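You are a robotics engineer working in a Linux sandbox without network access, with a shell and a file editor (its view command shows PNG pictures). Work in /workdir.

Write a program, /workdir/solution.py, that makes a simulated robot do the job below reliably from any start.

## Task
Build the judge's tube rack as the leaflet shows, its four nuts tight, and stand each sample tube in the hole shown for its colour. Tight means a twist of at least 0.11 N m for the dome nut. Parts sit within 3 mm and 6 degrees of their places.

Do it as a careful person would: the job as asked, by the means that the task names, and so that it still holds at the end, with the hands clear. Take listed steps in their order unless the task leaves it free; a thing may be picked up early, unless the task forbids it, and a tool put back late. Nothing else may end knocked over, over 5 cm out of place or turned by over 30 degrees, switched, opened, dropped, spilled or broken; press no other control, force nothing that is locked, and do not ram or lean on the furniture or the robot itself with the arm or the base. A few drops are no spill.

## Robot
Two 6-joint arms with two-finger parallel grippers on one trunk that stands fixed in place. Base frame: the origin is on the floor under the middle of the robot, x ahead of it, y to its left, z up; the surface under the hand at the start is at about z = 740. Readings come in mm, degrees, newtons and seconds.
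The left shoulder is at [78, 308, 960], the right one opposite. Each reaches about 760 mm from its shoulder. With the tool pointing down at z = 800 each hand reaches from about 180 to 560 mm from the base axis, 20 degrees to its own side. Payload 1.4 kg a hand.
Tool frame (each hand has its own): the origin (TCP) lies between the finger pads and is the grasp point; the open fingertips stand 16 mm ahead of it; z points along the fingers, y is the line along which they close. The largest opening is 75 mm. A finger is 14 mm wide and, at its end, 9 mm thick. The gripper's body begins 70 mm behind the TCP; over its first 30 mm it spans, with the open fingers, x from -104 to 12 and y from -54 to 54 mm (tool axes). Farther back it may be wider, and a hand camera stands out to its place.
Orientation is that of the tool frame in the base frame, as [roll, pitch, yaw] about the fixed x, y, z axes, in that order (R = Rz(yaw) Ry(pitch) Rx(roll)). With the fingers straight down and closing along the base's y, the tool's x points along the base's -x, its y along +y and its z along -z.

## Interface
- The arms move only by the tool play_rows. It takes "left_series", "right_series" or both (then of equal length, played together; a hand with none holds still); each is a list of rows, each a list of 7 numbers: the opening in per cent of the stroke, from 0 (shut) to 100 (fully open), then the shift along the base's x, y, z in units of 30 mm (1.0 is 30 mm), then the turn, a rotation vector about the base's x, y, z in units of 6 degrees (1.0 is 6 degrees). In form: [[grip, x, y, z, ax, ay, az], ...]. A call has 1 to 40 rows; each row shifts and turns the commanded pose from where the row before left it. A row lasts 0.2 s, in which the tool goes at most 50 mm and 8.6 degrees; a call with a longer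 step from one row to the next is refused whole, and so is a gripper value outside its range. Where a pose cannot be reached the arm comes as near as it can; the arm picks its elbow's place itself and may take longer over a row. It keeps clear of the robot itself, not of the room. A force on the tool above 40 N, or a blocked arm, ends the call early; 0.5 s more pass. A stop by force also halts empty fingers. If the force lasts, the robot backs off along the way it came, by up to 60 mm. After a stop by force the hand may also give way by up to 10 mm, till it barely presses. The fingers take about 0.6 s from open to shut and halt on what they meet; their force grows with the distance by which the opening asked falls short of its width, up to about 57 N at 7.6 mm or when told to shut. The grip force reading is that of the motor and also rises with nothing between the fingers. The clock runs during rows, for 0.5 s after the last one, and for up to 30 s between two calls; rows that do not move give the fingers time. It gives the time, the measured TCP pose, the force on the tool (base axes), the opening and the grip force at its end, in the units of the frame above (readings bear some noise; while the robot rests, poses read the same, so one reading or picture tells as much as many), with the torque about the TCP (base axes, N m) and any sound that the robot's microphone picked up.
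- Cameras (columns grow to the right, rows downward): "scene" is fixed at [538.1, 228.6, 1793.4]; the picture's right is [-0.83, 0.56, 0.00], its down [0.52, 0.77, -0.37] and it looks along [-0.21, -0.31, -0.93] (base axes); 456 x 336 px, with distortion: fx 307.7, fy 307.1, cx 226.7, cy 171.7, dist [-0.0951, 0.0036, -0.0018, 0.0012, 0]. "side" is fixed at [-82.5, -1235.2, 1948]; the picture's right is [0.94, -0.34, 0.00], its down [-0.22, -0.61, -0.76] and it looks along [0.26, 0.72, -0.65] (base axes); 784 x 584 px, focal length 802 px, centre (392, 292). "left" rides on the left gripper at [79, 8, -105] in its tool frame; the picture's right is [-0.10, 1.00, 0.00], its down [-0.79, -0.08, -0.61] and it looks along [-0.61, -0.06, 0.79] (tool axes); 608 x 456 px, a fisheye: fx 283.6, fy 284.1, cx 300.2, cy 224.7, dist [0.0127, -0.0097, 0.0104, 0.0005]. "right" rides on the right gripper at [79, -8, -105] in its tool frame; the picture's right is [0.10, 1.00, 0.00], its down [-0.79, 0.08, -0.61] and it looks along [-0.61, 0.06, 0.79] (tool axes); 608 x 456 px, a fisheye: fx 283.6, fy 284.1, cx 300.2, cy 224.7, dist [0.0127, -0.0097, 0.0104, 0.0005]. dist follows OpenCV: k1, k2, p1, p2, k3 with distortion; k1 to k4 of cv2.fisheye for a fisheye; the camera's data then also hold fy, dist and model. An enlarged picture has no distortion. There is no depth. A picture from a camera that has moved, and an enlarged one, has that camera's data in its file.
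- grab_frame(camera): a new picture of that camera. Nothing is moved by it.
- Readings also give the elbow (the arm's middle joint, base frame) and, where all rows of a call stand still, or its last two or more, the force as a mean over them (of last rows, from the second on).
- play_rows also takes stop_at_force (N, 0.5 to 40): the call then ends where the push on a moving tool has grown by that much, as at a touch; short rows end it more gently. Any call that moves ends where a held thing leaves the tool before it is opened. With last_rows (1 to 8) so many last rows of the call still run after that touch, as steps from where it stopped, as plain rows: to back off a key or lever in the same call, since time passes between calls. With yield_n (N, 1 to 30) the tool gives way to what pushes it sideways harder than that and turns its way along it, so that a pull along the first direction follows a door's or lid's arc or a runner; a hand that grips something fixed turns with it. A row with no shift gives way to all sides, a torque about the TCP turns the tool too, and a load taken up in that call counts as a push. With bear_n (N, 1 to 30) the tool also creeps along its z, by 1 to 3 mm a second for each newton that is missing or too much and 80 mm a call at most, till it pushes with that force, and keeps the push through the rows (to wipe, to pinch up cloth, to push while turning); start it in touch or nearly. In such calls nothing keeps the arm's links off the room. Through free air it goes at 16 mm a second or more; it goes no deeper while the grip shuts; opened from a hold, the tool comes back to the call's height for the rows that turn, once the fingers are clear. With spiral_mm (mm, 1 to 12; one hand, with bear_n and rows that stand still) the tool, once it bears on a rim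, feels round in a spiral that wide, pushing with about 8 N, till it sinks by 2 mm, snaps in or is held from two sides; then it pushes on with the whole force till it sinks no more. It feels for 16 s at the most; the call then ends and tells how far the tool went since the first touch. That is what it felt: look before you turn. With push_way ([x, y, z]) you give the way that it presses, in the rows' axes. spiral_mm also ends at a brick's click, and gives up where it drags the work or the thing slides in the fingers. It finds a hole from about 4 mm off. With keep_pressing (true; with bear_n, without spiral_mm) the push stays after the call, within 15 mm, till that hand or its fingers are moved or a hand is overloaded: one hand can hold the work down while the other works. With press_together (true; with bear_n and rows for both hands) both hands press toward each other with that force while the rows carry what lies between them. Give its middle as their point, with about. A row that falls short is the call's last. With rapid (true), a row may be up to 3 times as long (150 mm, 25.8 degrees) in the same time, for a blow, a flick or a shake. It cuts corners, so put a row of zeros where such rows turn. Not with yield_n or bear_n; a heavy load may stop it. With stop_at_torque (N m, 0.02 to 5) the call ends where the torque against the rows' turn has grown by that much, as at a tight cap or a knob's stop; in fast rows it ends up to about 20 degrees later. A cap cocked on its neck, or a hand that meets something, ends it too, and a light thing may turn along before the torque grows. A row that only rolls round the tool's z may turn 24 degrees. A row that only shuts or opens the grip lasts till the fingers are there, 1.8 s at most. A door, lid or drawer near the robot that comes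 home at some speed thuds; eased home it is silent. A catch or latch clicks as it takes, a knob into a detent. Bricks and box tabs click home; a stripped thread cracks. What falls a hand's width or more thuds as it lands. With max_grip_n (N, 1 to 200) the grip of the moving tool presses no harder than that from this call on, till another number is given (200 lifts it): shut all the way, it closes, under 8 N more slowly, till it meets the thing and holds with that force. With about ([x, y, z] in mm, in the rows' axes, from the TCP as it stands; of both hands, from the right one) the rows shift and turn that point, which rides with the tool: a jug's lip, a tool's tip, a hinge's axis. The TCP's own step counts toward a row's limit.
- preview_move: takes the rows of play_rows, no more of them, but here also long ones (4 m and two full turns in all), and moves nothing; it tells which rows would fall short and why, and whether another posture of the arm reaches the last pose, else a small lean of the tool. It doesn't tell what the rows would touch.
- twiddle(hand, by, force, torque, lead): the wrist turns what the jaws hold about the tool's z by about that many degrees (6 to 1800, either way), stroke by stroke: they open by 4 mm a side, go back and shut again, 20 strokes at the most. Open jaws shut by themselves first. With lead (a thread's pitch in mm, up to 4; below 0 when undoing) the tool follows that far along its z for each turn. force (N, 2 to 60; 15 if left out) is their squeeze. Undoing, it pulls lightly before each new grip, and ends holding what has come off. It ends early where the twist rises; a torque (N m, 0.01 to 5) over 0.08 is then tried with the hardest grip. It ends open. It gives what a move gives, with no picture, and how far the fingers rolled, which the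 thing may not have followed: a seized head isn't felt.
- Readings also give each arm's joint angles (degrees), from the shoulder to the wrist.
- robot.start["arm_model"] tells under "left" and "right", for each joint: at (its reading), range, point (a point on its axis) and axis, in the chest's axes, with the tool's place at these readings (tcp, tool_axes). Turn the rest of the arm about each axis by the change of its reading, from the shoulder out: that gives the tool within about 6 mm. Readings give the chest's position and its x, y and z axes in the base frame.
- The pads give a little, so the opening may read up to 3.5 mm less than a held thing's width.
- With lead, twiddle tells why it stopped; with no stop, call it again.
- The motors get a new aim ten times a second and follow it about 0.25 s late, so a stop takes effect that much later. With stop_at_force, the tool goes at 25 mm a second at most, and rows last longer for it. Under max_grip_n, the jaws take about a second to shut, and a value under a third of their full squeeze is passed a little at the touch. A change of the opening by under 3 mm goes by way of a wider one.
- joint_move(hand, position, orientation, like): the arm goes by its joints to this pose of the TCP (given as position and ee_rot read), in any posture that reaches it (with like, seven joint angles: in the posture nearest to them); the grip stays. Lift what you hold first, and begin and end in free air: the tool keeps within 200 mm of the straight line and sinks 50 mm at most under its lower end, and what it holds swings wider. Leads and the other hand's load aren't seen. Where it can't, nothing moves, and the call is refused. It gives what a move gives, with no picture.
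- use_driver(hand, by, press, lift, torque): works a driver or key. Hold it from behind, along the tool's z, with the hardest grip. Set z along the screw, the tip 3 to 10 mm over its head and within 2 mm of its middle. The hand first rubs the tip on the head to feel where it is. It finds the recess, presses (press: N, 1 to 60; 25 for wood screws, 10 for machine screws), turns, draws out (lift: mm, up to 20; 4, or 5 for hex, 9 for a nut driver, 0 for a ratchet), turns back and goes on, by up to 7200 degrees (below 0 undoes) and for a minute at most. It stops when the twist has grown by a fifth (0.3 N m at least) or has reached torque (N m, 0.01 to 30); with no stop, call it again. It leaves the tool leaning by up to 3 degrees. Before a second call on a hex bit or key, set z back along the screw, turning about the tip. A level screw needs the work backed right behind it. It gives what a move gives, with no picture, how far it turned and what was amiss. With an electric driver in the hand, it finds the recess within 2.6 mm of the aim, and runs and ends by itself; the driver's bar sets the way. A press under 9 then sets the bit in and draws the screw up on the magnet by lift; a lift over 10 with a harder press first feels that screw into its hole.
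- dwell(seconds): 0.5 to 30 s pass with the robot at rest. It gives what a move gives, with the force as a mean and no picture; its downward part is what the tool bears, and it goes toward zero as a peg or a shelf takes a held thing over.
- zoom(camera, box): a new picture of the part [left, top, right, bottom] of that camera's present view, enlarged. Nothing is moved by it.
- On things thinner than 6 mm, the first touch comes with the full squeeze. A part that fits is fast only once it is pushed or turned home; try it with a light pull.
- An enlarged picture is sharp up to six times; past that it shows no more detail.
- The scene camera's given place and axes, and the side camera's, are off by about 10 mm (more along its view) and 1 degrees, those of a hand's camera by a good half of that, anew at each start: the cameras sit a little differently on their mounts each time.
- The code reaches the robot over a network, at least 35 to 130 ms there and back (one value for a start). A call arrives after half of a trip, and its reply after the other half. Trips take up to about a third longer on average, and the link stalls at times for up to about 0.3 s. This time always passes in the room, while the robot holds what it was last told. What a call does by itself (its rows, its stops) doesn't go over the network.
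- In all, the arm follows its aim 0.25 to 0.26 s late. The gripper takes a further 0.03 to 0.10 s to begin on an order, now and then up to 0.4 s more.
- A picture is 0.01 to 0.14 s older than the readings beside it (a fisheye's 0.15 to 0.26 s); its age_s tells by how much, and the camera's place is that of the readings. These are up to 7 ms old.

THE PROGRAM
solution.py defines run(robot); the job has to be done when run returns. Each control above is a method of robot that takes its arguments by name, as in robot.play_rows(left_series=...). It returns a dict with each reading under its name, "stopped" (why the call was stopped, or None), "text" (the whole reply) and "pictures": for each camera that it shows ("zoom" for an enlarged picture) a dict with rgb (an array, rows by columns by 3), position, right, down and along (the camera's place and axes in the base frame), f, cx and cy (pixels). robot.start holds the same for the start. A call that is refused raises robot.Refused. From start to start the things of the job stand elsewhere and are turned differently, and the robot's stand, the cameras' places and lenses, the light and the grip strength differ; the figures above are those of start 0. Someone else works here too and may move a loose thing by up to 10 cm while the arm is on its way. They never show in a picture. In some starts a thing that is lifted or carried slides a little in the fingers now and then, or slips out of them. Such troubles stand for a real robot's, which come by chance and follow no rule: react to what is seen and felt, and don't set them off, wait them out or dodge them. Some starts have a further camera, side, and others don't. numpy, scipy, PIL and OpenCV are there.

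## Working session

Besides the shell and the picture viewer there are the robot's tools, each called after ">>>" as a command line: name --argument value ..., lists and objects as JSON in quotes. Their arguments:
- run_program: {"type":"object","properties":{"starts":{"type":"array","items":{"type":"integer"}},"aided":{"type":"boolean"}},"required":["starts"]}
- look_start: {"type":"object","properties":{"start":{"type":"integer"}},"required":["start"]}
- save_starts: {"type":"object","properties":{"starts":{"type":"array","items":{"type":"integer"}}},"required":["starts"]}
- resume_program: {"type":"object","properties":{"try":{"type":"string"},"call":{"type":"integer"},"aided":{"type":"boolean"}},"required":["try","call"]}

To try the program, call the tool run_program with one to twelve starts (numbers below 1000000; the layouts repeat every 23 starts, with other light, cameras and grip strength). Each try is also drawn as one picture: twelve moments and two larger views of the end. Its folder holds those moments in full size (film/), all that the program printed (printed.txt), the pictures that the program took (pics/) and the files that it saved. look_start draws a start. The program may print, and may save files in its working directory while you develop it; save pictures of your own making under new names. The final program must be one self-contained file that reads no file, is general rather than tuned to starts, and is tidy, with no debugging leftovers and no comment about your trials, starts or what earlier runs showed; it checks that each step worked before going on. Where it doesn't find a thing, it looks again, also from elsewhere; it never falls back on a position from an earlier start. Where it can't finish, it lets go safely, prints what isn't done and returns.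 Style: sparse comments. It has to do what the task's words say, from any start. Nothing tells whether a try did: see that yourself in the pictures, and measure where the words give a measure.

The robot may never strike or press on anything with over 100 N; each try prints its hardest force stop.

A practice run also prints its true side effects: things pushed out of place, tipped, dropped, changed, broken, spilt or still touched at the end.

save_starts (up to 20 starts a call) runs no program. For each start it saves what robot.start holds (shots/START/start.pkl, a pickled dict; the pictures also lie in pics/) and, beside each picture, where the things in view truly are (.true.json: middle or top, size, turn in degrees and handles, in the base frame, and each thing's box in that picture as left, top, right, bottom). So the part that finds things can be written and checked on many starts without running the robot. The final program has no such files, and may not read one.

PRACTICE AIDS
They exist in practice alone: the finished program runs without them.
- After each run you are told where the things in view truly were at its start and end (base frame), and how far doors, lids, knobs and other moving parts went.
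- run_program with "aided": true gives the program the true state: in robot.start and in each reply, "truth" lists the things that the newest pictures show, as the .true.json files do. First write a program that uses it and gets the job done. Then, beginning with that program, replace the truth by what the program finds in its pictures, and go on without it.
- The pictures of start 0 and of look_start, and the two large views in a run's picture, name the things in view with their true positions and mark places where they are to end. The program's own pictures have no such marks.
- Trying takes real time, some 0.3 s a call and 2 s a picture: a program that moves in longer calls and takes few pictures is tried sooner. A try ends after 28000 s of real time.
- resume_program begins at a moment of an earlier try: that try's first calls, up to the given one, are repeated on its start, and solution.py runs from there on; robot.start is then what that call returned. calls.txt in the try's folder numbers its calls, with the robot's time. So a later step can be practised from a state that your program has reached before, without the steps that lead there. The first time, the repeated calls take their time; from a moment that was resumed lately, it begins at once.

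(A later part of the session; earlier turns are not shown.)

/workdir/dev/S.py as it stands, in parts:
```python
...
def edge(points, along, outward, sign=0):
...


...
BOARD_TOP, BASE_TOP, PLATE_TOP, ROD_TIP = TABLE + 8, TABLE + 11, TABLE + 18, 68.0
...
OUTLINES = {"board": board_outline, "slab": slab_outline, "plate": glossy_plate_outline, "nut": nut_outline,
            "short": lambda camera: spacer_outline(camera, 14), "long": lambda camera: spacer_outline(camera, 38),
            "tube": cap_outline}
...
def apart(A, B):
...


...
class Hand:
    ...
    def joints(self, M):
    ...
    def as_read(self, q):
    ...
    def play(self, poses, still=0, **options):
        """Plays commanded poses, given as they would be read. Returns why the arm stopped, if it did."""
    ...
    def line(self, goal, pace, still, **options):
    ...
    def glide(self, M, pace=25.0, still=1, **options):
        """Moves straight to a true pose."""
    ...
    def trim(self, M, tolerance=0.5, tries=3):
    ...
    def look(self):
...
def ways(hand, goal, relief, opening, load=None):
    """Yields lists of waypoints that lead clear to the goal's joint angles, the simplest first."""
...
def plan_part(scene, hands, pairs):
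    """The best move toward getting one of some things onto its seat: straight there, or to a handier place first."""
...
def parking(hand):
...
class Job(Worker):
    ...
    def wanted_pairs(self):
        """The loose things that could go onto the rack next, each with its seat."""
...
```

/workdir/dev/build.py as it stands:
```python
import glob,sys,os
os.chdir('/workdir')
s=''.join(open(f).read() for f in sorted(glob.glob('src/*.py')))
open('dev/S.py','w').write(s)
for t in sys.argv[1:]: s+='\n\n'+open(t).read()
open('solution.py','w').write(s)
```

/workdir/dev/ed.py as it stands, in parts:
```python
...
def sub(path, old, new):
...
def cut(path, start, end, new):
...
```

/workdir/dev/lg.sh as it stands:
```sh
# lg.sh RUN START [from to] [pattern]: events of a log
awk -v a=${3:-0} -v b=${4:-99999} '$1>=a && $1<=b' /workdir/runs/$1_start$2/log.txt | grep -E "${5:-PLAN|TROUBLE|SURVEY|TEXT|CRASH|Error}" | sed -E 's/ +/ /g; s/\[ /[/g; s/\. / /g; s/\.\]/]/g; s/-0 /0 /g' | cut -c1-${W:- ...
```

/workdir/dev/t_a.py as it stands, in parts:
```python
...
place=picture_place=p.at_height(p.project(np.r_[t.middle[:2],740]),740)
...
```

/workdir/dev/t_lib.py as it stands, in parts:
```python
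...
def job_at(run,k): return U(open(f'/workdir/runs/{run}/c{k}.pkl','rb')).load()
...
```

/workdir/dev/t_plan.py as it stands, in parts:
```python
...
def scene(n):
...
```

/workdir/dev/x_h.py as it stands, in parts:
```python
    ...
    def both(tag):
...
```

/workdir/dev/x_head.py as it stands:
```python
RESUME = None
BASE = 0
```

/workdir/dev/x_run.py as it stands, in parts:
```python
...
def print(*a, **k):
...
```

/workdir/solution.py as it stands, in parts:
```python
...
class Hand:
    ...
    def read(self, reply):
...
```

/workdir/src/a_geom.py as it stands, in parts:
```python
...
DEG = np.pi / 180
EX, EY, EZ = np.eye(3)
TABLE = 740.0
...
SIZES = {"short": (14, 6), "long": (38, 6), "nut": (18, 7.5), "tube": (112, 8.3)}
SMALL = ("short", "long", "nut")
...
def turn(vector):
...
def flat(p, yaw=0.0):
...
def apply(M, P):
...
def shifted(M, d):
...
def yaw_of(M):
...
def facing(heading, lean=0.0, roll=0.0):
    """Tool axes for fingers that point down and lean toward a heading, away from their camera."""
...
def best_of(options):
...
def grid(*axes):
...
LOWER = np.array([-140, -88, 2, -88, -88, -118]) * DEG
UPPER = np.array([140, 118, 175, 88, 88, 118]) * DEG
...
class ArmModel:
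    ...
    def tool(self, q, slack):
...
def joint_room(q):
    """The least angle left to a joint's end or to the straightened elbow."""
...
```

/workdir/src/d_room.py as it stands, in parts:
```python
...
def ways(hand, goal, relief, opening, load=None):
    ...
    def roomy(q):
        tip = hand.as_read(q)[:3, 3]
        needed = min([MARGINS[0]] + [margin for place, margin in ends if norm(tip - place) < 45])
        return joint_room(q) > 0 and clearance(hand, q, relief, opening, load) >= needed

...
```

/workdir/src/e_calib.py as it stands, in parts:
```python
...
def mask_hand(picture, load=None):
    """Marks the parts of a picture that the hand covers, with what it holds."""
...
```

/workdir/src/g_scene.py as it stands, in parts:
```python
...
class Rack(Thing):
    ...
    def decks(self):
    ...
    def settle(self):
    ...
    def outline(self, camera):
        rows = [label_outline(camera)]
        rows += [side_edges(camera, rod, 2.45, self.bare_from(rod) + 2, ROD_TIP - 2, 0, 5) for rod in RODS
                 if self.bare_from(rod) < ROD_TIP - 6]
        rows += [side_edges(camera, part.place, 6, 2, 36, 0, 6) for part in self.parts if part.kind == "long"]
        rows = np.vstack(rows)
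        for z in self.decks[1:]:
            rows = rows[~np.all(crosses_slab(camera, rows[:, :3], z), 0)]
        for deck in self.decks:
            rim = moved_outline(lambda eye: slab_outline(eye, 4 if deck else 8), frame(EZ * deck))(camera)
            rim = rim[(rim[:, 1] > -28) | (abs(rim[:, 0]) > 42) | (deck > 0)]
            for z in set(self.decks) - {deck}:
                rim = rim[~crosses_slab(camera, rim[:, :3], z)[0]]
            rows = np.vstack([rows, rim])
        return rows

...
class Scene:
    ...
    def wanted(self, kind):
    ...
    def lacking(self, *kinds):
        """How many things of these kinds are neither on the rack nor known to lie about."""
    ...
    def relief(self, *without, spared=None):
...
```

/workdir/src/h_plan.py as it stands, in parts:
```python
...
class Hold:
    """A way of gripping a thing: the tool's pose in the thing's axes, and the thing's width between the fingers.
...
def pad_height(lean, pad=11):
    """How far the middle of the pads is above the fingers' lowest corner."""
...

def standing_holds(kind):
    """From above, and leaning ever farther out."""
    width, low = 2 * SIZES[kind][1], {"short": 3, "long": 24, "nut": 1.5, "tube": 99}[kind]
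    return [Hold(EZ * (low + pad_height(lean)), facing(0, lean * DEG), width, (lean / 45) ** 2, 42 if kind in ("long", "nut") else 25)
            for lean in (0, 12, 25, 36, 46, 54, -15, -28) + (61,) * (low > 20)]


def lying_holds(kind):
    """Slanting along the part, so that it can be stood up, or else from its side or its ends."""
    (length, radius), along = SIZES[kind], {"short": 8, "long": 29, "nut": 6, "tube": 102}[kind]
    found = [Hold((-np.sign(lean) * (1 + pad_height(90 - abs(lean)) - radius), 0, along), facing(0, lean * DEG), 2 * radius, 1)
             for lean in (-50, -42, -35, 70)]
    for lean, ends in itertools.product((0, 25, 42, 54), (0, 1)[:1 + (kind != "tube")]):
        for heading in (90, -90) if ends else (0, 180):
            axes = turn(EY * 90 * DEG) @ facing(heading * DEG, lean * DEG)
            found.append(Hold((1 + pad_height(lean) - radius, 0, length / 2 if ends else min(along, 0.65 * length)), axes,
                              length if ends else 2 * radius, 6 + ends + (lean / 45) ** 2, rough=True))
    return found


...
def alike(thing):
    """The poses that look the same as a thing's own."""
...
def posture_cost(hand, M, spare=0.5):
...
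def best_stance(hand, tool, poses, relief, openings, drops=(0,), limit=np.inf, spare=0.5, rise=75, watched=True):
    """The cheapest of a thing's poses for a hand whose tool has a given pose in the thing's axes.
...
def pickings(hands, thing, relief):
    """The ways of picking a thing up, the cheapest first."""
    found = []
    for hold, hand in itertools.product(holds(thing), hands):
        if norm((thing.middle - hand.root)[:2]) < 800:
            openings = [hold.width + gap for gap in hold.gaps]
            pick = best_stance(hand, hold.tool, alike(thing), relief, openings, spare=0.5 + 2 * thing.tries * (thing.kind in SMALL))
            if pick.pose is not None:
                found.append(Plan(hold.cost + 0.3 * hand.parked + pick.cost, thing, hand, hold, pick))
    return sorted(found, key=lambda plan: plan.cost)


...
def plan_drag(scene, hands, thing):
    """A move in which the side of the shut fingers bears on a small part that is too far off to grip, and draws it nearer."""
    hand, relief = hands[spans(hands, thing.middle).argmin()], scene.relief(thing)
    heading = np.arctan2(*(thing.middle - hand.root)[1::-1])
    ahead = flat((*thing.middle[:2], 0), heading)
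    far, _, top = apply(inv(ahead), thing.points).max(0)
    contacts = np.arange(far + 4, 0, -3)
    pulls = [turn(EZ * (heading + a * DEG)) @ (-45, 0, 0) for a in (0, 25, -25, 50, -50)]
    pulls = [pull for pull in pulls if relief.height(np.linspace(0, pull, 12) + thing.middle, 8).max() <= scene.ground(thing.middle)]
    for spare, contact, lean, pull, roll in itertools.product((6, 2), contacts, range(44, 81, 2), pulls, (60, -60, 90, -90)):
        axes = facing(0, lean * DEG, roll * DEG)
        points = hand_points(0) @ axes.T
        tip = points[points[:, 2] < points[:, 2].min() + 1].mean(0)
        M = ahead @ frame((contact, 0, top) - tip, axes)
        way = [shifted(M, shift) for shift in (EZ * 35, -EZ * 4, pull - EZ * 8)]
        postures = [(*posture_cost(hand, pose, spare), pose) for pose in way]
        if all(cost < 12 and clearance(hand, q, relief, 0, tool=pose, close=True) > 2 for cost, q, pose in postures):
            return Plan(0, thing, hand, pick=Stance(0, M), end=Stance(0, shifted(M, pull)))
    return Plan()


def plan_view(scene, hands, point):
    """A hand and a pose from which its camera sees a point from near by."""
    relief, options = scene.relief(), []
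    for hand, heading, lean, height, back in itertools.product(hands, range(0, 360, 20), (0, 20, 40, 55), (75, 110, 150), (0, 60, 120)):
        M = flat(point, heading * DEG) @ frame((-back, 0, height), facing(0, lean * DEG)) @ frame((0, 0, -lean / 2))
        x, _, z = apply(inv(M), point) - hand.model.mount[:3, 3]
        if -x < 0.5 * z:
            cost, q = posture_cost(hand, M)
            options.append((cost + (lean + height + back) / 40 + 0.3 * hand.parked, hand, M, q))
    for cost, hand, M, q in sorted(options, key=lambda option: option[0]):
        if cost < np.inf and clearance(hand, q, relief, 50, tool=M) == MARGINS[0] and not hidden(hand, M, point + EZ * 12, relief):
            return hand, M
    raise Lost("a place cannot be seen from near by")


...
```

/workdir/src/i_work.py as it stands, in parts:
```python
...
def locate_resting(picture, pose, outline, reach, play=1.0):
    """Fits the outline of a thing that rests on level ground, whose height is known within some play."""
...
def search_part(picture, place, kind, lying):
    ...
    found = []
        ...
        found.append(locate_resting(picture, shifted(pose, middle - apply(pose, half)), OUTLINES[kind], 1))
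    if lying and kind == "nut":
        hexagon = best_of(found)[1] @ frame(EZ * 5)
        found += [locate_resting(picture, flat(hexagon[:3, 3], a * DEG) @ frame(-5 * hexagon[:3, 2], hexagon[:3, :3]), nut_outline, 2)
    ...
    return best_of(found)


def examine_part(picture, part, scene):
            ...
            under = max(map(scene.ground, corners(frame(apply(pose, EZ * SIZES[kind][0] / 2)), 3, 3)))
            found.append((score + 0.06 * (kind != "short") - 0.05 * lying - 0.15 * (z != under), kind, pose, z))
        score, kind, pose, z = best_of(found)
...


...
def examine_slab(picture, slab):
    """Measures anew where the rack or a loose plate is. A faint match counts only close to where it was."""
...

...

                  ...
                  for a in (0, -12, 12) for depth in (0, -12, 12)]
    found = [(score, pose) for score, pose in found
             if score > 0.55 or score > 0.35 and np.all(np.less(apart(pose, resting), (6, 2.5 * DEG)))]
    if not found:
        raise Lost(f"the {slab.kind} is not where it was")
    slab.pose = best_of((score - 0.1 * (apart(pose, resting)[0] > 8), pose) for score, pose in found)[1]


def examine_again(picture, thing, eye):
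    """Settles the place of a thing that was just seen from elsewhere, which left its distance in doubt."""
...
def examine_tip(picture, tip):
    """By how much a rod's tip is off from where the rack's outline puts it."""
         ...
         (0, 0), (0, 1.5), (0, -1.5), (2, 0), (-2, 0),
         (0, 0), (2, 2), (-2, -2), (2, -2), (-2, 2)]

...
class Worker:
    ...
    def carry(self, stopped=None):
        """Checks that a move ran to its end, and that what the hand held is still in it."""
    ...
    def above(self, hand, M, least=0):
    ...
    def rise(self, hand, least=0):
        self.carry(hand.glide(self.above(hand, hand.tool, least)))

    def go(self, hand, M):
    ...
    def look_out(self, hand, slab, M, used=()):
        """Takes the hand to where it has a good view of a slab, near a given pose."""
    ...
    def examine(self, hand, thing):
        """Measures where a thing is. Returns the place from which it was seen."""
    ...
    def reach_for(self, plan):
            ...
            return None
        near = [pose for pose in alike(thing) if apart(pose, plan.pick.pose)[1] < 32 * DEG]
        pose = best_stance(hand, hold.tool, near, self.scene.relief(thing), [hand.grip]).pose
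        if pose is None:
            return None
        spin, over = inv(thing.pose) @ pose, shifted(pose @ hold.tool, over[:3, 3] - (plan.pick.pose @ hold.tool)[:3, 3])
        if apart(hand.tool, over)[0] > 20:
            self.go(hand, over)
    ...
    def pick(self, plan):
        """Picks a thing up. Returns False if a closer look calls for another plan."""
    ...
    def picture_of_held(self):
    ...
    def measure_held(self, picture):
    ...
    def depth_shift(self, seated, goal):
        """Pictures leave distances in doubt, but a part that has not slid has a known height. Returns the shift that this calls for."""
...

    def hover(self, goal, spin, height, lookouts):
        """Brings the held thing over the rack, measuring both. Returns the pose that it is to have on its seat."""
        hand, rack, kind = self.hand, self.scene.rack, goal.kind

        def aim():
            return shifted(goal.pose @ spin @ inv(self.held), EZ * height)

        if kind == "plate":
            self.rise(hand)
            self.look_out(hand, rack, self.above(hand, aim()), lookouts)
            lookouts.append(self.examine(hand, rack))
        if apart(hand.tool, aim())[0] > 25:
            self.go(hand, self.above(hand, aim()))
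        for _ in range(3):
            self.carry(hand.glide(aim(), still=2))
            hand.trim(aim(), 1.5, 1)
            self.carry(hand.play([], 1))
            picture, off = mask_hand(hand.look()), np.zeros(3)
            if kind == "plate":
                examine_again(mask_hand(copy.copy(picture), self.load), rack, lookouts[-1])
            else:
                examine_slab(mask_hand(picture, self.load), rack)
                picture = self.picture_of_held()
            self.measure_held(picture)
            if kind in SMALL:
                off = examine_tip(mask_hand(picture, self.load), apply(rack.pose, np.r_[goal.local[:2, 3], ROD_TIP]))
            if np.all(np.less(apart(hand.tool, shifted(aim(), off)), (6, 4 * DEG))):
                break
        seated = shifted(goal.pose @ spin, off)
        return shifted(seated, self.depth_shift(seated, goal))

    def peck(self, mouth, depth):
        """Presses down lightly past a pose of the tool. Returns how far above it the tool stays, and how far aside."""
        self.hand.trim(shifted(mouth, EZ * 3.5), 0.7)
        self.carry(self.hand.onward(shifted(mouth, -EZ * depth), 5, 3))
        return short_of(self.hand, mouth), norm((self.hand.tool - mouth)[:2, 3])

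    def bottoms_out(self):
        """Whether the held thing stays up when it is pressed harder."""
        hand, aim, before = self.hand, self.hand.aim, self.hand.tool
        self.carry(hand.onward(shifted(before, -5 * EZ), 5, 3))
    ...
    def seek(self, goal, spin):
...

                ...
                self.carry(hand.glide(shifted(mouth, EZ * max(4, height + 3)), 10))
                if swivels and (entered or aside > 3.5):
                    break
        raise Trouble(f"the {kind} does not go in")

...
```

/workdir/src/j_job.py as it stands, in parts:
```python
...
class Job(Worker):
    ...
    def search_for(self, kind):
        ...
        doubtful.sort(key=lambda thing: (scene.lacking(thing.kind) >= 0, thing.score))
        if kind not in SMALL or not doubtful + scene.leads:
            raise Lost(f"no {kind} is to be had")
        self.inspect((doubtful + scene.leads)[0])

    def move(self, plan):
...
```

```bash
cd /workdir; cat src/e_calib.py | sed -n 1,110p; cat dev/t_a.py; cat dev/t_lib.py; cat dev/ed.py; cat dev/t_rk.py
```

```text
# ---------------------------------------------------------------- calibration

class Thing:
    def __init__(self, kind, pose, colour=None):
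        self.kind, self.pose, self.colour = kind, pose, colour
        self.ground, self.score = None, 1.0
        self.examined = self.tight = False
        self.turns, self.tries = 0.0, 0

    @property
    def place(self):
        return self.pose[:3, 3]

    @property
    def lying(self):
        return abs(self.pose[2, 2]) < 0.5

    @property
    def body(self):
        """Points on its surface, in its own axes."""
        if self.kind in SIZES:
            length, radius = SIZES[self.kind]
            return np.vstack([circle_edge(EZ * z, radius, 10)[:, :3] for z in np.linspace(0, length, length // 14 + 2)])
        return box_points((-74, -29, -4 if self.kind == "plate" else -11), (74, 29, 0), 12)

    @property
    def points(self):
        return apply(self.pose, self.body)

    @property
    def middle(self):
        return self.points.mean(0)

    @property
    def outline(self):
        return OUTLINES[self.kind]

    def settle(self):
        """Takes it to rest exactly on its ground, if that is known."""
        if self.ground is not None:
            self.pose = shifted(self.pose, EZ * (self.ground + self.lying * SIZES[self.kind][1] - self.place[2]))

    def much_like(self, other):
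        return (self.kind, self.lying) == (other.kind, other.lying) and norm(self.middle - other.middle) < 12

    def channel(self, picture):
        return picture.in_colour(self.colour) if self.colour else picture


def mask_hand(picture, load=None):
    """Marks the parts of a picture that the hand covers, with what it holds."""
    for s in (1, -1):
        finger = (FINGER_POINTS[::5] + (0, picture.opening / 2 - 1.5, 0)) * (1, s, 1)
        picture.hide(apply(picture.tool, finger))
    picture.hide(apply(picture.tool, box_points((-104, -54, -100), (16, 54, -62), 20)))
    if load is not None:
        picture.hide(apply(picture.tool, load))
    return picture


def replace_camera(picture):
    """Puts a picture where the arm's present model says that it was taken."""
    picture.tool = picture.hand.model.frames(picture.q, picture.causes)[6]
    picture.pose = picture.tool @ picture.hand.model.mount


def level(z):
    return frame(EZ * z)


def overhead(picture, plane, cell):
    """A picture laid onto a plane as a map (rows along x, columns along y), and where it shows that plane."""
    coarse = apply(plane, grid(np.arange(*MAP_X, 6) + 3, np.arange(*MAP_Y, 6) + 3, (0,))).reshape(np.ptp(MAP_X) // 6, -1, 3)
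    uv = np.dstack([picture.project(coarse), norm(coarse - picture.pose[:3, 3], axis=2)]).astype(np.float32)
    uv = cv2.resize(uv, None, fx=6 / cell, fy=6 / cell)
    shown = cv2.remap(picture.free, uv[..., :2], None, cv2.INTER_NEAREST) & (uv[..., 2] < 560)
    return cv2.remap(picture.rgb, uv[..., :2], None, cv2.INTER_LINEAR), shown > 0


def on_map(cells, cell):
    return (np.asarray(cells) + 0.5) * cell + (MAP_X[0], MAP_Y[0])


def table_colour(picture):
    view, shown = overhead(picture, level(TABLE), 6)
    return np.median(view[shown], 0)


def rectangles(mask, cell, z):
    """Yields the pose (x along the longer side), length and width of each patch of a map."""
    mask = cv2.morphologyEx(cv2.morphologyEx(np.uint8(mask), cv2.MORPH_CLOSE, np.ones((3, 3))), cv2.MORPH_OPEN, np.ones((3, 3)))
    for contour in cv2.findContours(mask, cv2.RETR_EXTERNAL, cv2.CHAIN_APPROX_SIMPLE)[0]:
        middle, sides, angle = cv2.minAreaRect(np.float32(on_map(contour[..., ::-1], cell)))
        if cv2.contourArea(contour) * cell ** 2 > 0.7 * sides[0] * sides[1]:
            yield flat((*middle, z), (angle + 90 * (sides[1] > sides[0])) * DEG), max(sides), min(sides)


def cork_coloured(view):
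    red, green, blue = np.moveaxis(view.astype(np.float32), 2, 0)
    return (red > 1.3 * blue) & (red > green) & (green > 115)


def rough_landmarks(picture):
    """Yields what looks like the cork board or like a black slab of the rack, in a picture whose place is rough."""
    view, shown = overhead(picture, level(BASE_TOP), 3)
    view = view * 150.0 / table_colour(picture)
    for pose, length, width in rectangles(shown & cork_coloured(view), 3, BOARD_TOP):
        if 160 < length < 270 and 110 < width < 210:
from t_lib import *
job=job_at('044_start152',25); sc=job.scene
t=[t for t in sc.loose if t.kind=='nut'][0]; t.settle(); print(t.place,yaw_of(t.pose)/DEG,'in board',apply(inv(sc.board.pose),t.place),yaw_of(sc.board.pose)/DEG,t.examined)
rel=sc.relief(t); print(len(pickings(job.hands,t,rel)))
for off in (0,3,5,-3):
  for spin in (0,30):
    for low in (1.5,3.5):
      res=[]
      for lean in (0,12,25,-15,-28):
        h=Hold(EZ*(low+pad_height(lean))+turn(EZ*spin*DEG)@EX*-off,facing(spin*DEG,lean*DEG),15,0)
        res.append('%.1f'%min(best_stance(hand,h.tool,alike(t),rel,[33,25]).cost for hand in job.hands))
      print(off,spin,low,res)
job=job_at('044_start141',7); sc=job.scene
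t=min(sc.loose,key=lambda t:norm(t.place[:2]-(318,116))); p=mask_hand(shot('044_start141',41))
place=picture_place=p.at_height(p.project(np.r_[t.middle[:2],740]),740)
for kind in SMALL:
    s,pose=search_part(p,place,kind,False); print(kind,'%.2f'%s,pose[:3,3].round(1),[ '%.2f'%locate_resting(p,shifted(pose,o),OUTLINES[kind],0.3)[0] for o in grid((-1.2,0,1.2),(-1.2,0,1.2),(0,))])
import sys; sys.path.insert(0,'/workdir/dev')
exec(open('/workdir/dev/S.py').read()); exec(open('/workdir/dev/x_common.py').read())
from mont import mont
def shot(run,n):
    d=pickle.load(open(f'/workdir/runs/{run}/shots/{n}.pkl','rb')); d['rgb']=cv2.imdecode(d['rgb'],1); return fat(d)
class U(pickle.Unpickler):
    def persistent_load(s,k): return None if k=='robot' else globals()[k[6:]]
def job_at(run,k): return U(open(f'/workdir/runs/{run}/c{k}.pkl','rb')).load()
def show(ims,cols,scale=1): mont(ims,cols,'/workdir/dev/v.png',scale)
import glob
def _find(path, text):
    hits=[p for p in sorted(glob.glob('/workdir/src/*.py')) if text in open(p).read()]
    if '/workdir/src/'+path in hits: return '/workdir/src/'+path
    assert len(hits)==1, (path, text[:60], hits); return hits[0]
def sub(path, old, new):
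    path=_find(path,old); s=open(path).read(); assert s.count(old)==1, (path, old[:40], s.count(old)); open(path,'w').write(s.replace(old,new))
def cut(path, start, end, new):
    path=_find(path,start); s=open(path).read(); i=s.index(start); j=s.index(end,i) if end else len(s); open(path,'w').write(s[:i]+new+s[j:])
from t_lib import *
import glob,re
def cases():
    for f in sorted(glob.glob('/workdir/runs/04[14]*/log.txt')):
        run=f.split('/')[-2]; k=None; kind=None; first=True
        for l in open(f):
            m=re.search(r'STEP (\d+) .*parts (\d+)',l)
            if m: k=int(m.group(1)); n=int(m.group(2)); kind=None; first=True
            m=re.search(r'PLAN (\w+)',l)
            if m: kind=m.group(1)
            m=re.search(r'fit(\d+) examine_slab.search pic(\d+) (\S+) \[(.*)\]',l)
            if m and n>=5 and kind!='plate' and first:
                first=False; d=np.array([float(x) for x in m.group(4).split()])
                yield run,k,kind,int(m.group(2)),float(m.group(3)),d,int(m.group(1))
def load(run,k,kind,n):
    job=job_at(run,k); rack=job.scene.rack; rack.settle(); p=shot(run,n); ld=None
    if kind in ('tube','long'):
        pad=apply(p.tool,EZ*11); L,r=SIZES[kind]
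        ld=apply(inv(p.tool),pad+grid((-r,r),(-r,r),(10,10-L)))
    return rack,mask_hand(p,ld)
def glossy(rack):
    def outline(camera):
        rows=rack.outline(camera); top=rack.decks[-1]
        rows[rows[:,2]==top,9]=0
        rims=HOLE_RIMS+np.r_[0,0,top,np.zeros(6),-1]
        rims=rims[unit(camera-rims[:,:3])[:,2]>0.5]
        domes=[ball_edge(camera,p.place+EZ*10.5,7,16) for p in rack.parts if p.kind=='nut']
        return np.vstack([rows]+[rims]*HR+domes*DM)
    return outline
if __name__=='__main__':
    for run,k,kind,n,sc,d,fn in cases():
        far=norm(d[:2])>8 or abs(d[5])>3.5
        if sc>0.64 and not far: continue
        rack,p=load(run,k,kind,n); resting=rack.pose; deeper=unit(rack.place-p.pose[:3,3]); out=[]
        for HR,DM,ol in ((0,0,rack.outline),(0,0,glossy(rack)),(0,1,glossy(rack)),(1,1,glossy(rack))):
            s,q=best_of(locate(p,[shifted(resting,deeper*z)],ol,6,(12,12,3,.7,.7,4),resting) for z in (0,-4,4,-9,9))
            u=unstep(inv(resting)@q); out.append('%2.0f(%3.0f,%3.0f,%2.0f)'%(100*s,u[0],u[1],u[5]/DEG))
        q=resting@step(d*(1,1,1,DEG,DEG,DEG))
        print(run[1:3]+run[-3:],'f%d'%fn,(kind or '-')[0],'log %2.0f(%3.0f,%3.0f,%2.0f) sh%2.0f|'%(100*sc,d[0],d[1],d[5],100*support(p,q,rack.outline)[1]),*out)
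```

```bash
cd /workdir; grep -n "TABLE, \|PLATE_TOP =\|BOARD_TOP =\|^SIZES\|^COUNTS\|^SMALL" src/*.py | head; sed -n 294,301p src/i_work.py; cd dev; timeout 100 python3 t_a.py | head -18; cd ..; W=150 bash dev/lg.sh 044 152 0 9999 'STEP|TROUBLE' | tail -22; ls runs/044_start152/*.pkl | wc -l; grep -n "def joint_room" -A6 src/a_geom.py; grep -n "def solve" -A16 src/a_geom.py; grep -n "def guess" -A12 src/a_geom.py
```

```text
src/a_geom.py:18:SIZES = {"short": (14, 6), "long": (38, 6), "nut": (18, 7.5), "tube": (112, 8.3)}
src/a_geom.py:19:SMALL = ("short", "long", "nut")
src/a_geom.py:20:COUNTS = {"base": 1, "plate": 2, "short": 4, "long": 4, "nut": 4, "tube": 6}
src/d_room.py:49:        self.z = np.full(self.SHAPE, TABLE, np.float32)
src/g_scene.py:222:            parts = find_parts(views, TABLE, table & ~region(corners(board, 75, 100)))
src/g_scene.py:225:            parts = find_parts(views, TABLE, table)
        self.carry(stopped or apart(hand.tool, M)[0] > (40 if self.thing is self.scene.rack else 18))

    def park(self, hand):
        if not hand.parked:
            self.rise(hand)
            self.go(hand, parking(hand))
            hand.parked = True

[314.01 181.5  740.  ] 23.49433324661214 in board [-85.01  27.24  -8.  ] 0.6662145981136669 True
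0
0 0 1.5 ['inf', 'inf', 'inf', 'inf', 'inf']
0 0 3.5 ['inf', 'inf', 'inf', 'inf', 'inf']
0 30 1.5 ['inf', 'inf', 'inf', 'inf', 'inf']
0 30 3.5 ['inf', 'inf', 'inf', 'inf', 'inf']
3 0 1.5 ['inf', 'inf', 'inf', 'inf', 'inf']
3 0 3.5 ['inf', '3.1', 'inf', 'inf', 'inf']
3 30 1.5 ['inf', 'inf', 'inf', 'inf', 'inf']
3 30 3.5 ['inf', '1.3', '3.8', 'inf', 'inf']
5 0 1.5 ['inf', 'inf', 'inf', 'inf', 'inf']
5 0 3.5 ['inf', '1.3', '3.2', 'inf', 'inf']
5 30 1.5 ['inf', '3.1', 'inf', 'inf', 'inf']
5 30 3.5 ['inf', '1.3', 'inf', 'inf', 'inf']
-3 0 1.5 ['inf', 'inf', 'inf', 'inf', 'inf']
-3 0 3.5 ['inf', 'inf', 'inf', 'inf', 'inf']
-3 30 1.5 ['inf', 'inf', 'inf', '3.6', 'inf']
-3 30 3.5 ['inf', 'inf', 'inf', '3.6', 'inf']
 1920 STEP 34 calls 926 parts 13 wall 3799
 1957 STEP 35 calls 930 parts 13 wall 3857
 1979 STEP 36 calls 934 parts 13 wall 3888
 1992 STEP 37 calls 938 parts 13 wall 3912
 2005 STEP 38 calls 942 parts 13 wall 3934
 2019 STEP 39 calls 946 parts 13 wall 3957
 2034 STEP 40 calls 950 parts 13 wall 3982
 2034 TROUBLE Lost no nut is to be had @ work>advance>add>search_for
 2044 STEP 41 calls 951 parts 13 wall 3991
 2140 STEP 42 calls 1010 parts 13 wall 4188
 2175 STEP 43 calls 1014 parts 13 wall 4235
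 2197 STEP 44 calls 1018 parts 13 wall 4277
 2220 STEP 45 calls 1022 parts 13 wall 4315
 2244 STEP 46 calls 1029 parts 13 wall 4353
 2244 TROUBLE Lost no nut is to be had @ work>advance>add>search_for
 2254 STEP 47 calls 1030 parts 13 wall 4363
 2255 TROUBLE Trouble there is no clear way @ work>advance>look_over>survey>park>go>travel
 2255 TROUBLE Trouble a pose is out of reach @ work>recover>rise>glide>joints
 2255 TROUBLE Trouble a pose is out of reach @ work>recover>rise>glide>joints
 2255 TROUBLE Trouble a pose is out of reach @ work>recover>rise>glide>joints
 2255 TROUBLE Trouble a pose is out of reach @ work>recover>rise>glide>joints
 2255 TROUBLE Trouble a pose is out of reach @ work>recover>rise>glide>joints
47
214:def joint_room(q):
215-    """The least angle left to a joint's end or to the straightened elbow."""
216-    return min((q - LOWER).min(), (UPPER - q).min(), q[2] - STRAIGHT - 3 * DEG)
195:    def solve(self, M, slack, q=None):
196-        """The joint readings that bring the tool to a pose, or None."""
197-        q = self.guess(M)[0] if q is None else q.copy()
198-        causes = self.causes(q, slack)
199-        weights = np.array([1, 1, 1, 200, 200, 200])
200-        for attempt in range(10):
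201-            frames = self.frames(q, causes)
202-            back = inv(frames[6])
203-            error = unstep(back @ M) * weights
204-            if norm(error) < 0.05:
205-                return q
206-            J = np.array([adjoint(back @ F)[:, 3 + axis] * weights for F, axis in zip(frames, AXES)]).T
207-            q = q + np.clip(np.linalg.solve(J.T @ J + 4 * np.eye(6), J.T @ error), -0.3, 0.3)
208-            q[2] = max(q[2], STRAIGHT + 3 * DEG - self.offsets[2], STRAIGHT + 3 * DEG)
209-            if attempt < 2:
210-                causes = self.causes(q, slack)
211-        return q if norm(error) < 1.5 else None
188:    def guess(self, M):
189-        """Rough joint readings for a pose, and by how much it is out of reach, which is worked out finely where it is close."""
190-        q, short = joints_for(self.root, M)
191-        if abs(short) < 12:
192-            q, short = joints_for(self.root, chain(self.root, q)[6] @ inv(self.tool(q - self.offsets, np.zeros(6))) @ M)
193-        return q - self.offsets, short
194-
195-    def solve(self, M, slack, q=None):
196-        """The joint readings that bring the tool to a pose, or None."""
197-        q = self.guess(M)[0] if q is None else q.copy()
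198-        causes = self.causes(q, slack)
199-        weights = np.array([1, 1, 1, 200, 200, 200])
200-        for attempt in range(10):
```

```bash
cd /workdir; grep -n "BOARD_TOP\b.*=\|^TABLE" src/a_geom.py; PYTHONPATH=dev python3 - <<'E'
from ed import *
# A
sub('i_work.py','''    if lying and kind == "nut":
        hexagon''','''    score, pose = best_of(found)
    if 0.45 < score < 0.75:
        found += [locate_resting(picture, shifted(pose, nudge), OUTLINES[kind], 0.3) for nudge in grid((-1.2, 1.2), (-1.2, 1.2), (0,))]
    if lying and kind == "nut":
        hexagon''')
sub('i_work.py','''    found = []
    for lying in (part.lying, not part.lying):''','''    others = [other.kind for other in scene.loose if other is not part]
    likely = {kind: 0.06 * (kind != "short") - 0.06 * (others.count(kind) >= scene.wanted(kind)) for kind in SMALL}
    found = []
    for lying in (part.lying, not part.lying):''')
sub('i_work.py','score + 0.06 * (kind != "short") - 0.05 * lying','score + likely[kind] - 0.05 * lying')
sub('j_job.py','''        if kind not in SMALL or not doubtful + scene.leads:
''','''        if kind not in SMALL or not doubtful + scene.leads:
            for thing in scene.loose:
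                thing.examined &= scene.lacking(thing.kind) >= 0
''')
# B
sub('i_work.py','''    found = [(score, pose) for score, pose in found
             if score > 0.55 or score > 0.35 and np.all(np.less(apart(pose, resting), (6, 2.5 * DEG)))]
''','''    clear = 0.68 if slab.kind == "plate" else 0.55
    found = [(score, pose) for score, pose in found
             if score > clear or score > 0.35 and np.all(np.less(apart(pose, resting), (6, 2.5 * DEG)))]
''')
sub('i_work.py','score - 0.1 * (apart(pose, resting)[0] > 8)','score - 0.15 * (apart(pose, resting)[0] > 8)')
sub('e_calib.py','''        if self.ground is not None:
            self.pose''','''        if self.kind == "plate":
            z = min((TABLE + 4, BOARD_TOP + 4, PLATE_TOP), key=lambda z: abs(z - self.place[2]))
            self.pose = flat((*self.place[:2], z), yaw_of(self.pose))
        elif self.ground is not None:
            self.pose''')
sub('i_work.py','''        near = [pose for pose in alike(thing) if apart(pose, plan.pick.pose)[1] < 32 * DEG]
        pose = best_stance(hand, hold.tool, near, self.scene.relief(thing), [hand.grip]).pose
        if pose is None:
            return None
        spin, over = inv(thing.pose) @ pose, shifted(pose @ hold.tool, over[:3, 3] - (plan.pick.pose @ hold.tool)[:3, 3])
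''','''        resting = copy.copy(thing)
        resting.settle()
        near = [pose for pose in alike(resting) if apart(pose, plan.pick.pose)[1] < 32 * DEG]
        pose = best_stance(hand, hold.tool, near, self.scene.relief(thing), [hand.grip]).pose
        if pose is None:
            return None
        spin = inv(resting.pose) @ pose
        pose = thing.pose @ spin
        over = shifted(pose @ hold.tool, over[:3, 3] - (plan.pick.pose @ hold.tool)[:3, 3])
''')
# C
cut('h_plan.py','def standing_holds(kind):','def lying_holds','''def standing_holds(kind):
    """From above, and leaning ever farther out. A squat part in a tight spot is taken higher up, by the fingers' edge."""
    width, low = 2 * SIZES[kind][1], {"short": 3, "long": 24, "nut": 1.5, "tube": 99}[kind]
    points = [(0, low, lean) for lean in (0, 12, 25, 36, 46, 54, -15, -28) + (61,) * (low > 20)]
    points += [(x, low + 2, lean) for x, lean in ((-4.5, 0), (-4.5, 12), (-4.5, 25), (4.5, -15)) if low < 20]
    return [Hold((x, 0, z + pad_height(lean)), facing(0, lean * DEG), width, (lean / 45) ** 2 + abs(x),
                 42 if kind in ("long", "nut") else 25) for x, z, lean in points]


''')
sub('i_work.py','''        self.carry(hand.glide(self.above(hand, hand.tool, least)))
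''','''        """Lifts the hand straight up, or by the shoulder if a joint is at its end."""
        try:
            q = hand.joints(self.above(hand, hand.tool, least))
        except Trouble:
            q = np.clip(hand.q + np.array([0, -6, 5, 0, 0, 0]) * DEG, LOWER + 3 * DEG, UPPER - 3 * DEG)
        self.carry(hand.line(hand.as_read(q), 25, 1))
''')
sub('d_room.py','return joint_room(q) > 0 and clearance','return joint_room(q) >= min(0, joint_room(start)) and clearance')
sub('h_plan.py','''            cost, q = posture_cost(hand, M)
            options.append''','''            cost, q = posture_cost(hand, M, 5)
            options.append''')
# D
sub('g_scene.py','''            rim = rim[(rim[:, 1] > -28) | (abs(rim[:, 0]) > 42) | (deck > 0)]
''','''            rim = rim[(rim[:, 1] > -28) | (abs(rim[:, 0]) > 42) | (deck > 0)]
            rim[(rim[:, 2] == self.decks[-1]) & (deck > 0), 9] = 0  # a glossy plate may look lighter than what is behind it
''')
cut('i_work.py','    def hover(self','    def peck','''    def hover(self, goal, spin, height, lookouts):
        """Brings the held thing over the rack, measuring both. Returns the pose that it is to have on its seat.

        The rack is first measured from a look-out where a plate will hide it, or where its view past a tube left doubt.
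        """
        hand, rack, kind = self.hand, self.scene.rack, goal.kind
        afar = kind == "plate" or len(lookouts) > 0

        def aim():
            return shifted(goal.pose @ spin @ inv(self.held), EZ * height)

        if afar:
            self.rise(hand)
            self.look_out(hand, rack, self.above(hand, aim()), lookouts)
            lookouts.append(self.examine(hand, rack))
        if apart(hand.tool, aim())[0] > 25:
            self.go(hand, self.above(hand, aim()))
        for _ in range(3):
            self.carry(hand.glide(aim(), still=2))
            hand.trim(aim(), 1.5, 1)
            self.carry(hand.play([], 1))
            picture, off, before = mask_hand(hand.look()), np.zeros(3), rack.pose
            if afar:
                examine_again(mask_hand(copy.copy(picture), self.load), rack, lookouts[-1])
            else:
                examine_slab(mask_hand(picture, self.load), rack)
            if kind == "tube" and not afar:
                lookouts.append(picture.pose[:3, 3])
                if apart(rack.pose, before)[0] > 9:
                    rack.pose = before
                    return self.hover(goal, spin, height, lookouts)
            picture = picture if kind == "plate" else self.picture_of_held()
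            self.measure_held(picture)
            if kind in SMALL:
                off = examine_tip(mask_hand(picture, self.load), apply(rack.pose, np.r_[goal.local[:2, 3], ROD_TIP]))
            if np.all(np.less(apart(hand.tool, shifted(aim(), off)), (6, 4 * DEG))):
                break
        seated = shifted(goal.pose @ spin, off)
        return shifted(seated, self.depth_shift(seated, goal))

''')
sub('i_work.py','''                if swivels and (entered or aside > 3.5):
''','''                if entered or aside > {"long": 3.5, "tube": 4.5}.get(kind, np.inf):
''')
# E
sub('h_plan.py','''    pulls = [turn(EZ * (heading + a * DEG)) @ (-45, 0, 0) for a in (0, 25, -25, 50, -50)]
''','''    pulls = [turn(EZ * (heading + a * DEG)) @ (-length, 0, 0) for a in (0, 15, -15, 30, -30, 50, -50) for length in (45, 28)]
''')
sub('h_plan.py','for spare, contact, lean, pull, roll in itertools.product((6, 2), contacts, range(44, 81, 2), pulls, (60, -60, 90, -90)):',
 'for pull, spare, contact, lean, roll in itertools.product(pulls, (6, 2), contacts, range(44, 81, 2), (60, -60, 90, -90)):')
# F
sub('i_work.py','''         (0, 0), (2, 2), (-2, -2), (2, -2), (-2, 2)]''','''         (0, 0), (2, 2), (-2, -2), (2, -2), (-2, 2),
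         (0, 0), (4.3, 0), (-4.3, 0), (0.8, 0), (-0.8, 0)]''')
E
cat dev/t_dr.py; python3 dev/go.py; cd dev; timeout 200 python3 t_a.py | sed -n '2p;19,30p'
```

```text
16:TABLE = 740.0
from t_lib import *
for run,k in (('037_start96',10),('037_start105',14),('037_start105',15),('037_start97',27),('037_start97',26)):
    job=job_at(run,k); sc=job.scene
    for t in sc.loose+[sc.rack]: t.settle()
    t0=time.time(); p=plan_part(sc,job.hands,job.wanted_pairs())
    print(run,k,'%.1fs'%(time.time()-t0),[(t.kind,t.lying,t.place.round()) for t in dict(job.wanted_pairs())])
    if not p.hand: print('  none'); continue
    M=p.pick.pose@(p.hold.tool if p.hold else np.eye(4))
    print('  ',p.hand.name,p.thing.kind,'cost %.1f'%p.cost,'drag' if p.goal is None else ('rack' if p.goal.on_rack else 'table'),'lean %.0f'%np.degrees(np.arccos(-M[2,2])),'tip',(apply(M,EZ*16)-p.thing.middle).round(1),(posture_cost(p.hand,M)[1]/DEG).round(),'end',p.end.pose[:3,3].round(),p.end.pose[:3,2].round(2),p.end.drop, p.hold and p.hold.rough)
3
short 0.80 [319.7 117.9 738.9] ['0.60', '0.68', '0.60', '0.67', '0.80', '0.51', '0.80', '0.68', '0.52']
long 0.31 [320.5 115.9 739.9] ['0.26', '0.28', '0.33', '0.27', '0.31', '0.32', '0.26', '0.27', '0.31']
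nut 0.56 [320.7 117.  739.8] ['0.51', '0.49', '0.50', '0.49', '0.51', '0.51', '0.47', '0.50', '0.51']
```

```bash
cd /workdir; grep -n "BOARD_TOP" src/a_geom.py | head -2; W=130 bash dev/lg.sh 044 151 0 9999 'STEP|PLAN' | grep -B1 -i "drag\|None" | head -12; cd dev; (timeout 250 python3 t_dr.py > /tmp/dr.txt 2>&1 &) ; cat > t_b.py <<'E'
from t_lib import *
job=job_at('044_start152',25); sc=job.scene
for t in sc.loose+[sc.rack]: t.settle()
t0=time.time(); p=plan_part(sc,job.hands,job.wanted_pairs()); print(p.cost,p.thing and p.thing.kind,p.goal and p.goal.on_rack,p.hold and p.hold.cost,time.time()-t0)
job=job_at('044_start152',47); sc=job.scene
h=job.hands[0]; print((h.q/DEG).round(),joint_room(h.q)/DEG,h.tool[:3,3].round())
q=np.clip(h.q + np.array([0, -6, 5, 0, 0, 0]) * DEG, LOWER + 3 * DEG, UPPER - 3 * DEG); print(h.as_read(q)[:3,3]-h.reading[:3,3],joint_room(q)/DEG)
print(next(ways(h,h.joints(parking(h)),sc.relief(),50),None))
E
timeout 200 python3 t_b.py; sleep 20; cat /tmp/dr.txt
```

```text
 0 STEP 1 calls 0 parts None wall 0
--
 826 STEP 16 calls 460 parts 8 wall 1591
 826 PLAN drag long [749 42 740] left lean 64
--
 866 STEP 18 calls 480 parts 8 wall 1638
 866 PLAN drag long lying [747 47 746] left lean 64
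--
 919 STEP 21 calls 500 parts 8 wall 1718
 919 PLAN drag long lying [753 41 746] left lean 60
--
 991 STEP 25 calls 524 parts 8 wall 1840
6.79220840465408 nut True 4.571111111111111 1.3365082740783691
[ -9.  76.  25.  23.  -5. -10.] 8.735501680623953 [753. 209. 857.]
[-5.02  0.78 33.93] 13.735501680623955
[array([-0.15,  1.33,  0.44,  0.4 , -0.09, -0.17]), array([0.66, 0.18, 1.58, 1.39, 0.03, 0.05]), array([0.66, 0.18, 1.58, 1.39, 0.03, 0.05])]
037_start96 10 3.7s [('short', np.False_, array([772., 108., 740.]))]
   left short cost 0.0 drag lean 64 tip [10.2  0.2 14.4] [-10.  92.  25.   1.   6. -55.] end [725. 124. 768.] [ 0.87 -0.23 -0.44] 0 None
037_start105 14 1.9s [('long', np.False_, array([749.,  40., 740.]))]
   left long cost 0.0 drag lean 64 tip [14.9 -3.  24. ] [-25.  87.  34.  -8.  -3.  91.] end [708.  58. 790.] [ 0.84 -0.32 -0.44] 0 None
037_start105 15 2.0s [('long', np.False_, array([755.,  37., 740.]))]
   left long cost 0.0 drag lean 66 tip [10.8 -8.1 24. ] [-17.  89.  32.  -9.   4. -86.] end [710.  50. 790.] [ 0.85 -0.32 -0.41] 0 None
037_start97 27 1.3s [('nut', np.True_, array([349.,  24., 748.]))]
   left nut cost 6.0 table lean 20 tip [-3.3 -3.3 -4.2] [-28.  50.  91.  43.  20. -73.] end [355.  30. 742.] [ 0.2  -0.24  0.95] 2 False
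037_start97 26 1.5s [('nut', np.True_, array([360.,  21., 748.]))]
   left nut cost 5.3 table lean 55 tip [ 3.5 -6.2 -1. ] [-35.  34. 145. -54.  21.  14.] end [355.  30. 742.] [-0.24 -0.09  0.97] 0 False
```

```bash
cd /workdir/dev; sed -i "s/^for run,k in .*/for run,k in [('044_start151',k) for k in (16,18,21,25)]:/" t_dr.py; timeout 280 python3 t_dr.py; cd ..; python3 dev/lint.py | head -40
```

```text
044_start151 16 2.2s [('long', np.False_, array([749.,  42., 740.]))]
   left long cost 0.0 drag lean 64 tip [14.9 -3.  24. ] [-25.  86.  35.  -8.  -3.  90.] end [709.  60. 790.] [ 0.84 -0.31 -0.44] 0 None
044_start151 18 3.3s [('long', np.True_, array([747.,  47., 746.]))]
   left long cost 0.0 drag lean 50 tip [ 6.7 -3.6  9.8] [-16.  85.  33.  10.   4. -85.] end [683.  71. 766.] [ 0.72 -0.26 -0.64] 0 None
044_start151 21 3.1s [('long', np.True_, array([753.,  41., 746.]))]
   left long cost 0.0 drag lean 58 tip [ 8.8 -0.1 12.8] [-17.  85.  34.   1.   4. -55.] end [690.  70. 767.] [ 0.8  -0.29 -0.53] 0 None
044_start151 25 2.3s [('long', np.True_, array([752.,  38., 746.]))]
   left long cost 0.0 drag lean 60 tip [14.3 -2.2 13. ] [-17.  87.  31.  -1.   4. -56.] end [695.  66. 767.] [ 0.81 -0.3  -0.5 ] 0 None
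unused local gravity_torques centres
unused local camera back
unused local camera about
unused local slopes soft
unused local rectangle_edge x
unused local rectangle_edge y
unused local rectangle_edge z
unused local rectangle_edge sign
unused local rectangle_edge spacing
unused local side_edges low
unused local side_edges high
unused local side_edges sign
unused local side_edges spacing
unused local side_edges spread
unused local board_outline camera
unused local nut_outline b
unused local route a
unused local route b
unused local box_points spacing
unused local roomy tip
unused local body radius
unused local lambda camera
unused local lambda camera
unused local begin hand
unused local find_slabs label
unused local colour_maps hue
unused local colour_maps strong
unused local read_map dots
unused local best_views around
unused local resting_poses side
unused local bare_from rod
unused local note_stand middle
unused local find_rack plates
unused local take_in_tubes placed
unused local plate_holds depth
unused local standing_holds width
unused local alike spin
unused local alike ends
unused local stance side
unused local stance aslant
```

```bash
cd /workdir; for d in runs/041_start*; do s=${d##*start}; echo "$s L$((s%23)) $(grep -c 'Setback' $d/printed.txt) $(grep 'Not done' $d/printed.txt | head -2 | tr '\n' ';') $(tail -1 $d/log.txt | cut -c1-60)"; done; head -3 dev/x_run.py; python3 dev/go.py; python3 -c "import ast;ast.parse(open('solution.py').read())"; df -h /workdir | tail -1; awk 'length>132' src/*.py | wc -l
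```

```text
117 L2 13 Not done: 4 of the long spacers;Not done: 2 of the plates;  2264 END calls 1501 cpu 275 wall 3915
119 L4 2   3110 END calls 1567 cpu 441 wall 6040
120 L5 3   2508 END calls 1352 cpu 277 wall 4913
123 L8 7   1708 END calls 774 cpu 609 wall 3085
125 L10 1   1995 END calls 1045 cpu 194 wall 4443
127 L12 4   2998 END calls 1584 cpu 519 wall 5670
128 L13 5   1925 END calls 977 cpu 536 wall 3257
131 L16 7   2009 END calls 1189 cpu 409 wall 3383
132 L17 1   2161 END calls 1136 cpu 218 wall 4615
134 L19 7   1794 END calls 929 cpu 429 wall 3091
136 L21 1   2014 END calls 1075 cpu 183 wall 4488
137 L22 0   2168 END calls 1145 cpu 216 wall 4714
LIMIT, TROUBLES, SURVEYS, SHORT = 105, 10, 5, False
class _Robot:
    def __init__(s, r): s._r, s.start, s.Refused, s.n = r, r.start, r.Refused, 0; s.seen = {}
/dev/vda        252G   30G   52G  37% /
8
```

```bash
cd /workdir; awk 'length>132{print FILENAME":"FNR":"$0}' src/*.py
```

```text
src/f_find.py:150:    return [flat((0, 0, 0), a * DEG) @ side for a in range(0, 180 if kind in ("short", "long") else 360, 4 if kind == "long" else 9)]
src/h_plan.py:208:        poses = poses[norm(poses[:, :2, 3] - poses[0, :2, 3], axis=1) + 100 * norm(poses[:, :2, 0] - poses[0, :2, 0], axis=1) > distance]
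src/h_plan.py:325:    pulls = [pull for pull in pulls if relief.height(np.linspace(0, pull, 12) + thing.middle, 8).max() <= scene.ground(thing.middle)]
src/h_plan.py:341:    for hand, heading, lean, height, back in itertools.product(hands, range(0, 360, 20), (0, 20, 40, 55), (75, 110, 150), (0, 60, 120)):
src/i_work.py:50:        found += [locate_resting(picture, shifted(pose, nudge), OUTLINES[kind], 0.3) for nudge in grid((-1.2, 1.2), (-1.2, 1.2), (0,))]
src/i_work.py:53:        found += [locate_resting(picture, flat(hexagon[:3, 3], a * DEG) @ frame(-5 * hexagon[:3, 2], hexagon[:3, :3]), nut_outline, 2)
src/i_work.py:491:        """Pictures leave distances in doubt, but a part that has not slid has a known height. Returns the shift that this calls for."""
src/j_job.py:18:        return [(thing, seat) for seat in seats for thing in things if kind != "tube" or thing.colour == self.scene.colour_for(seat)]
```

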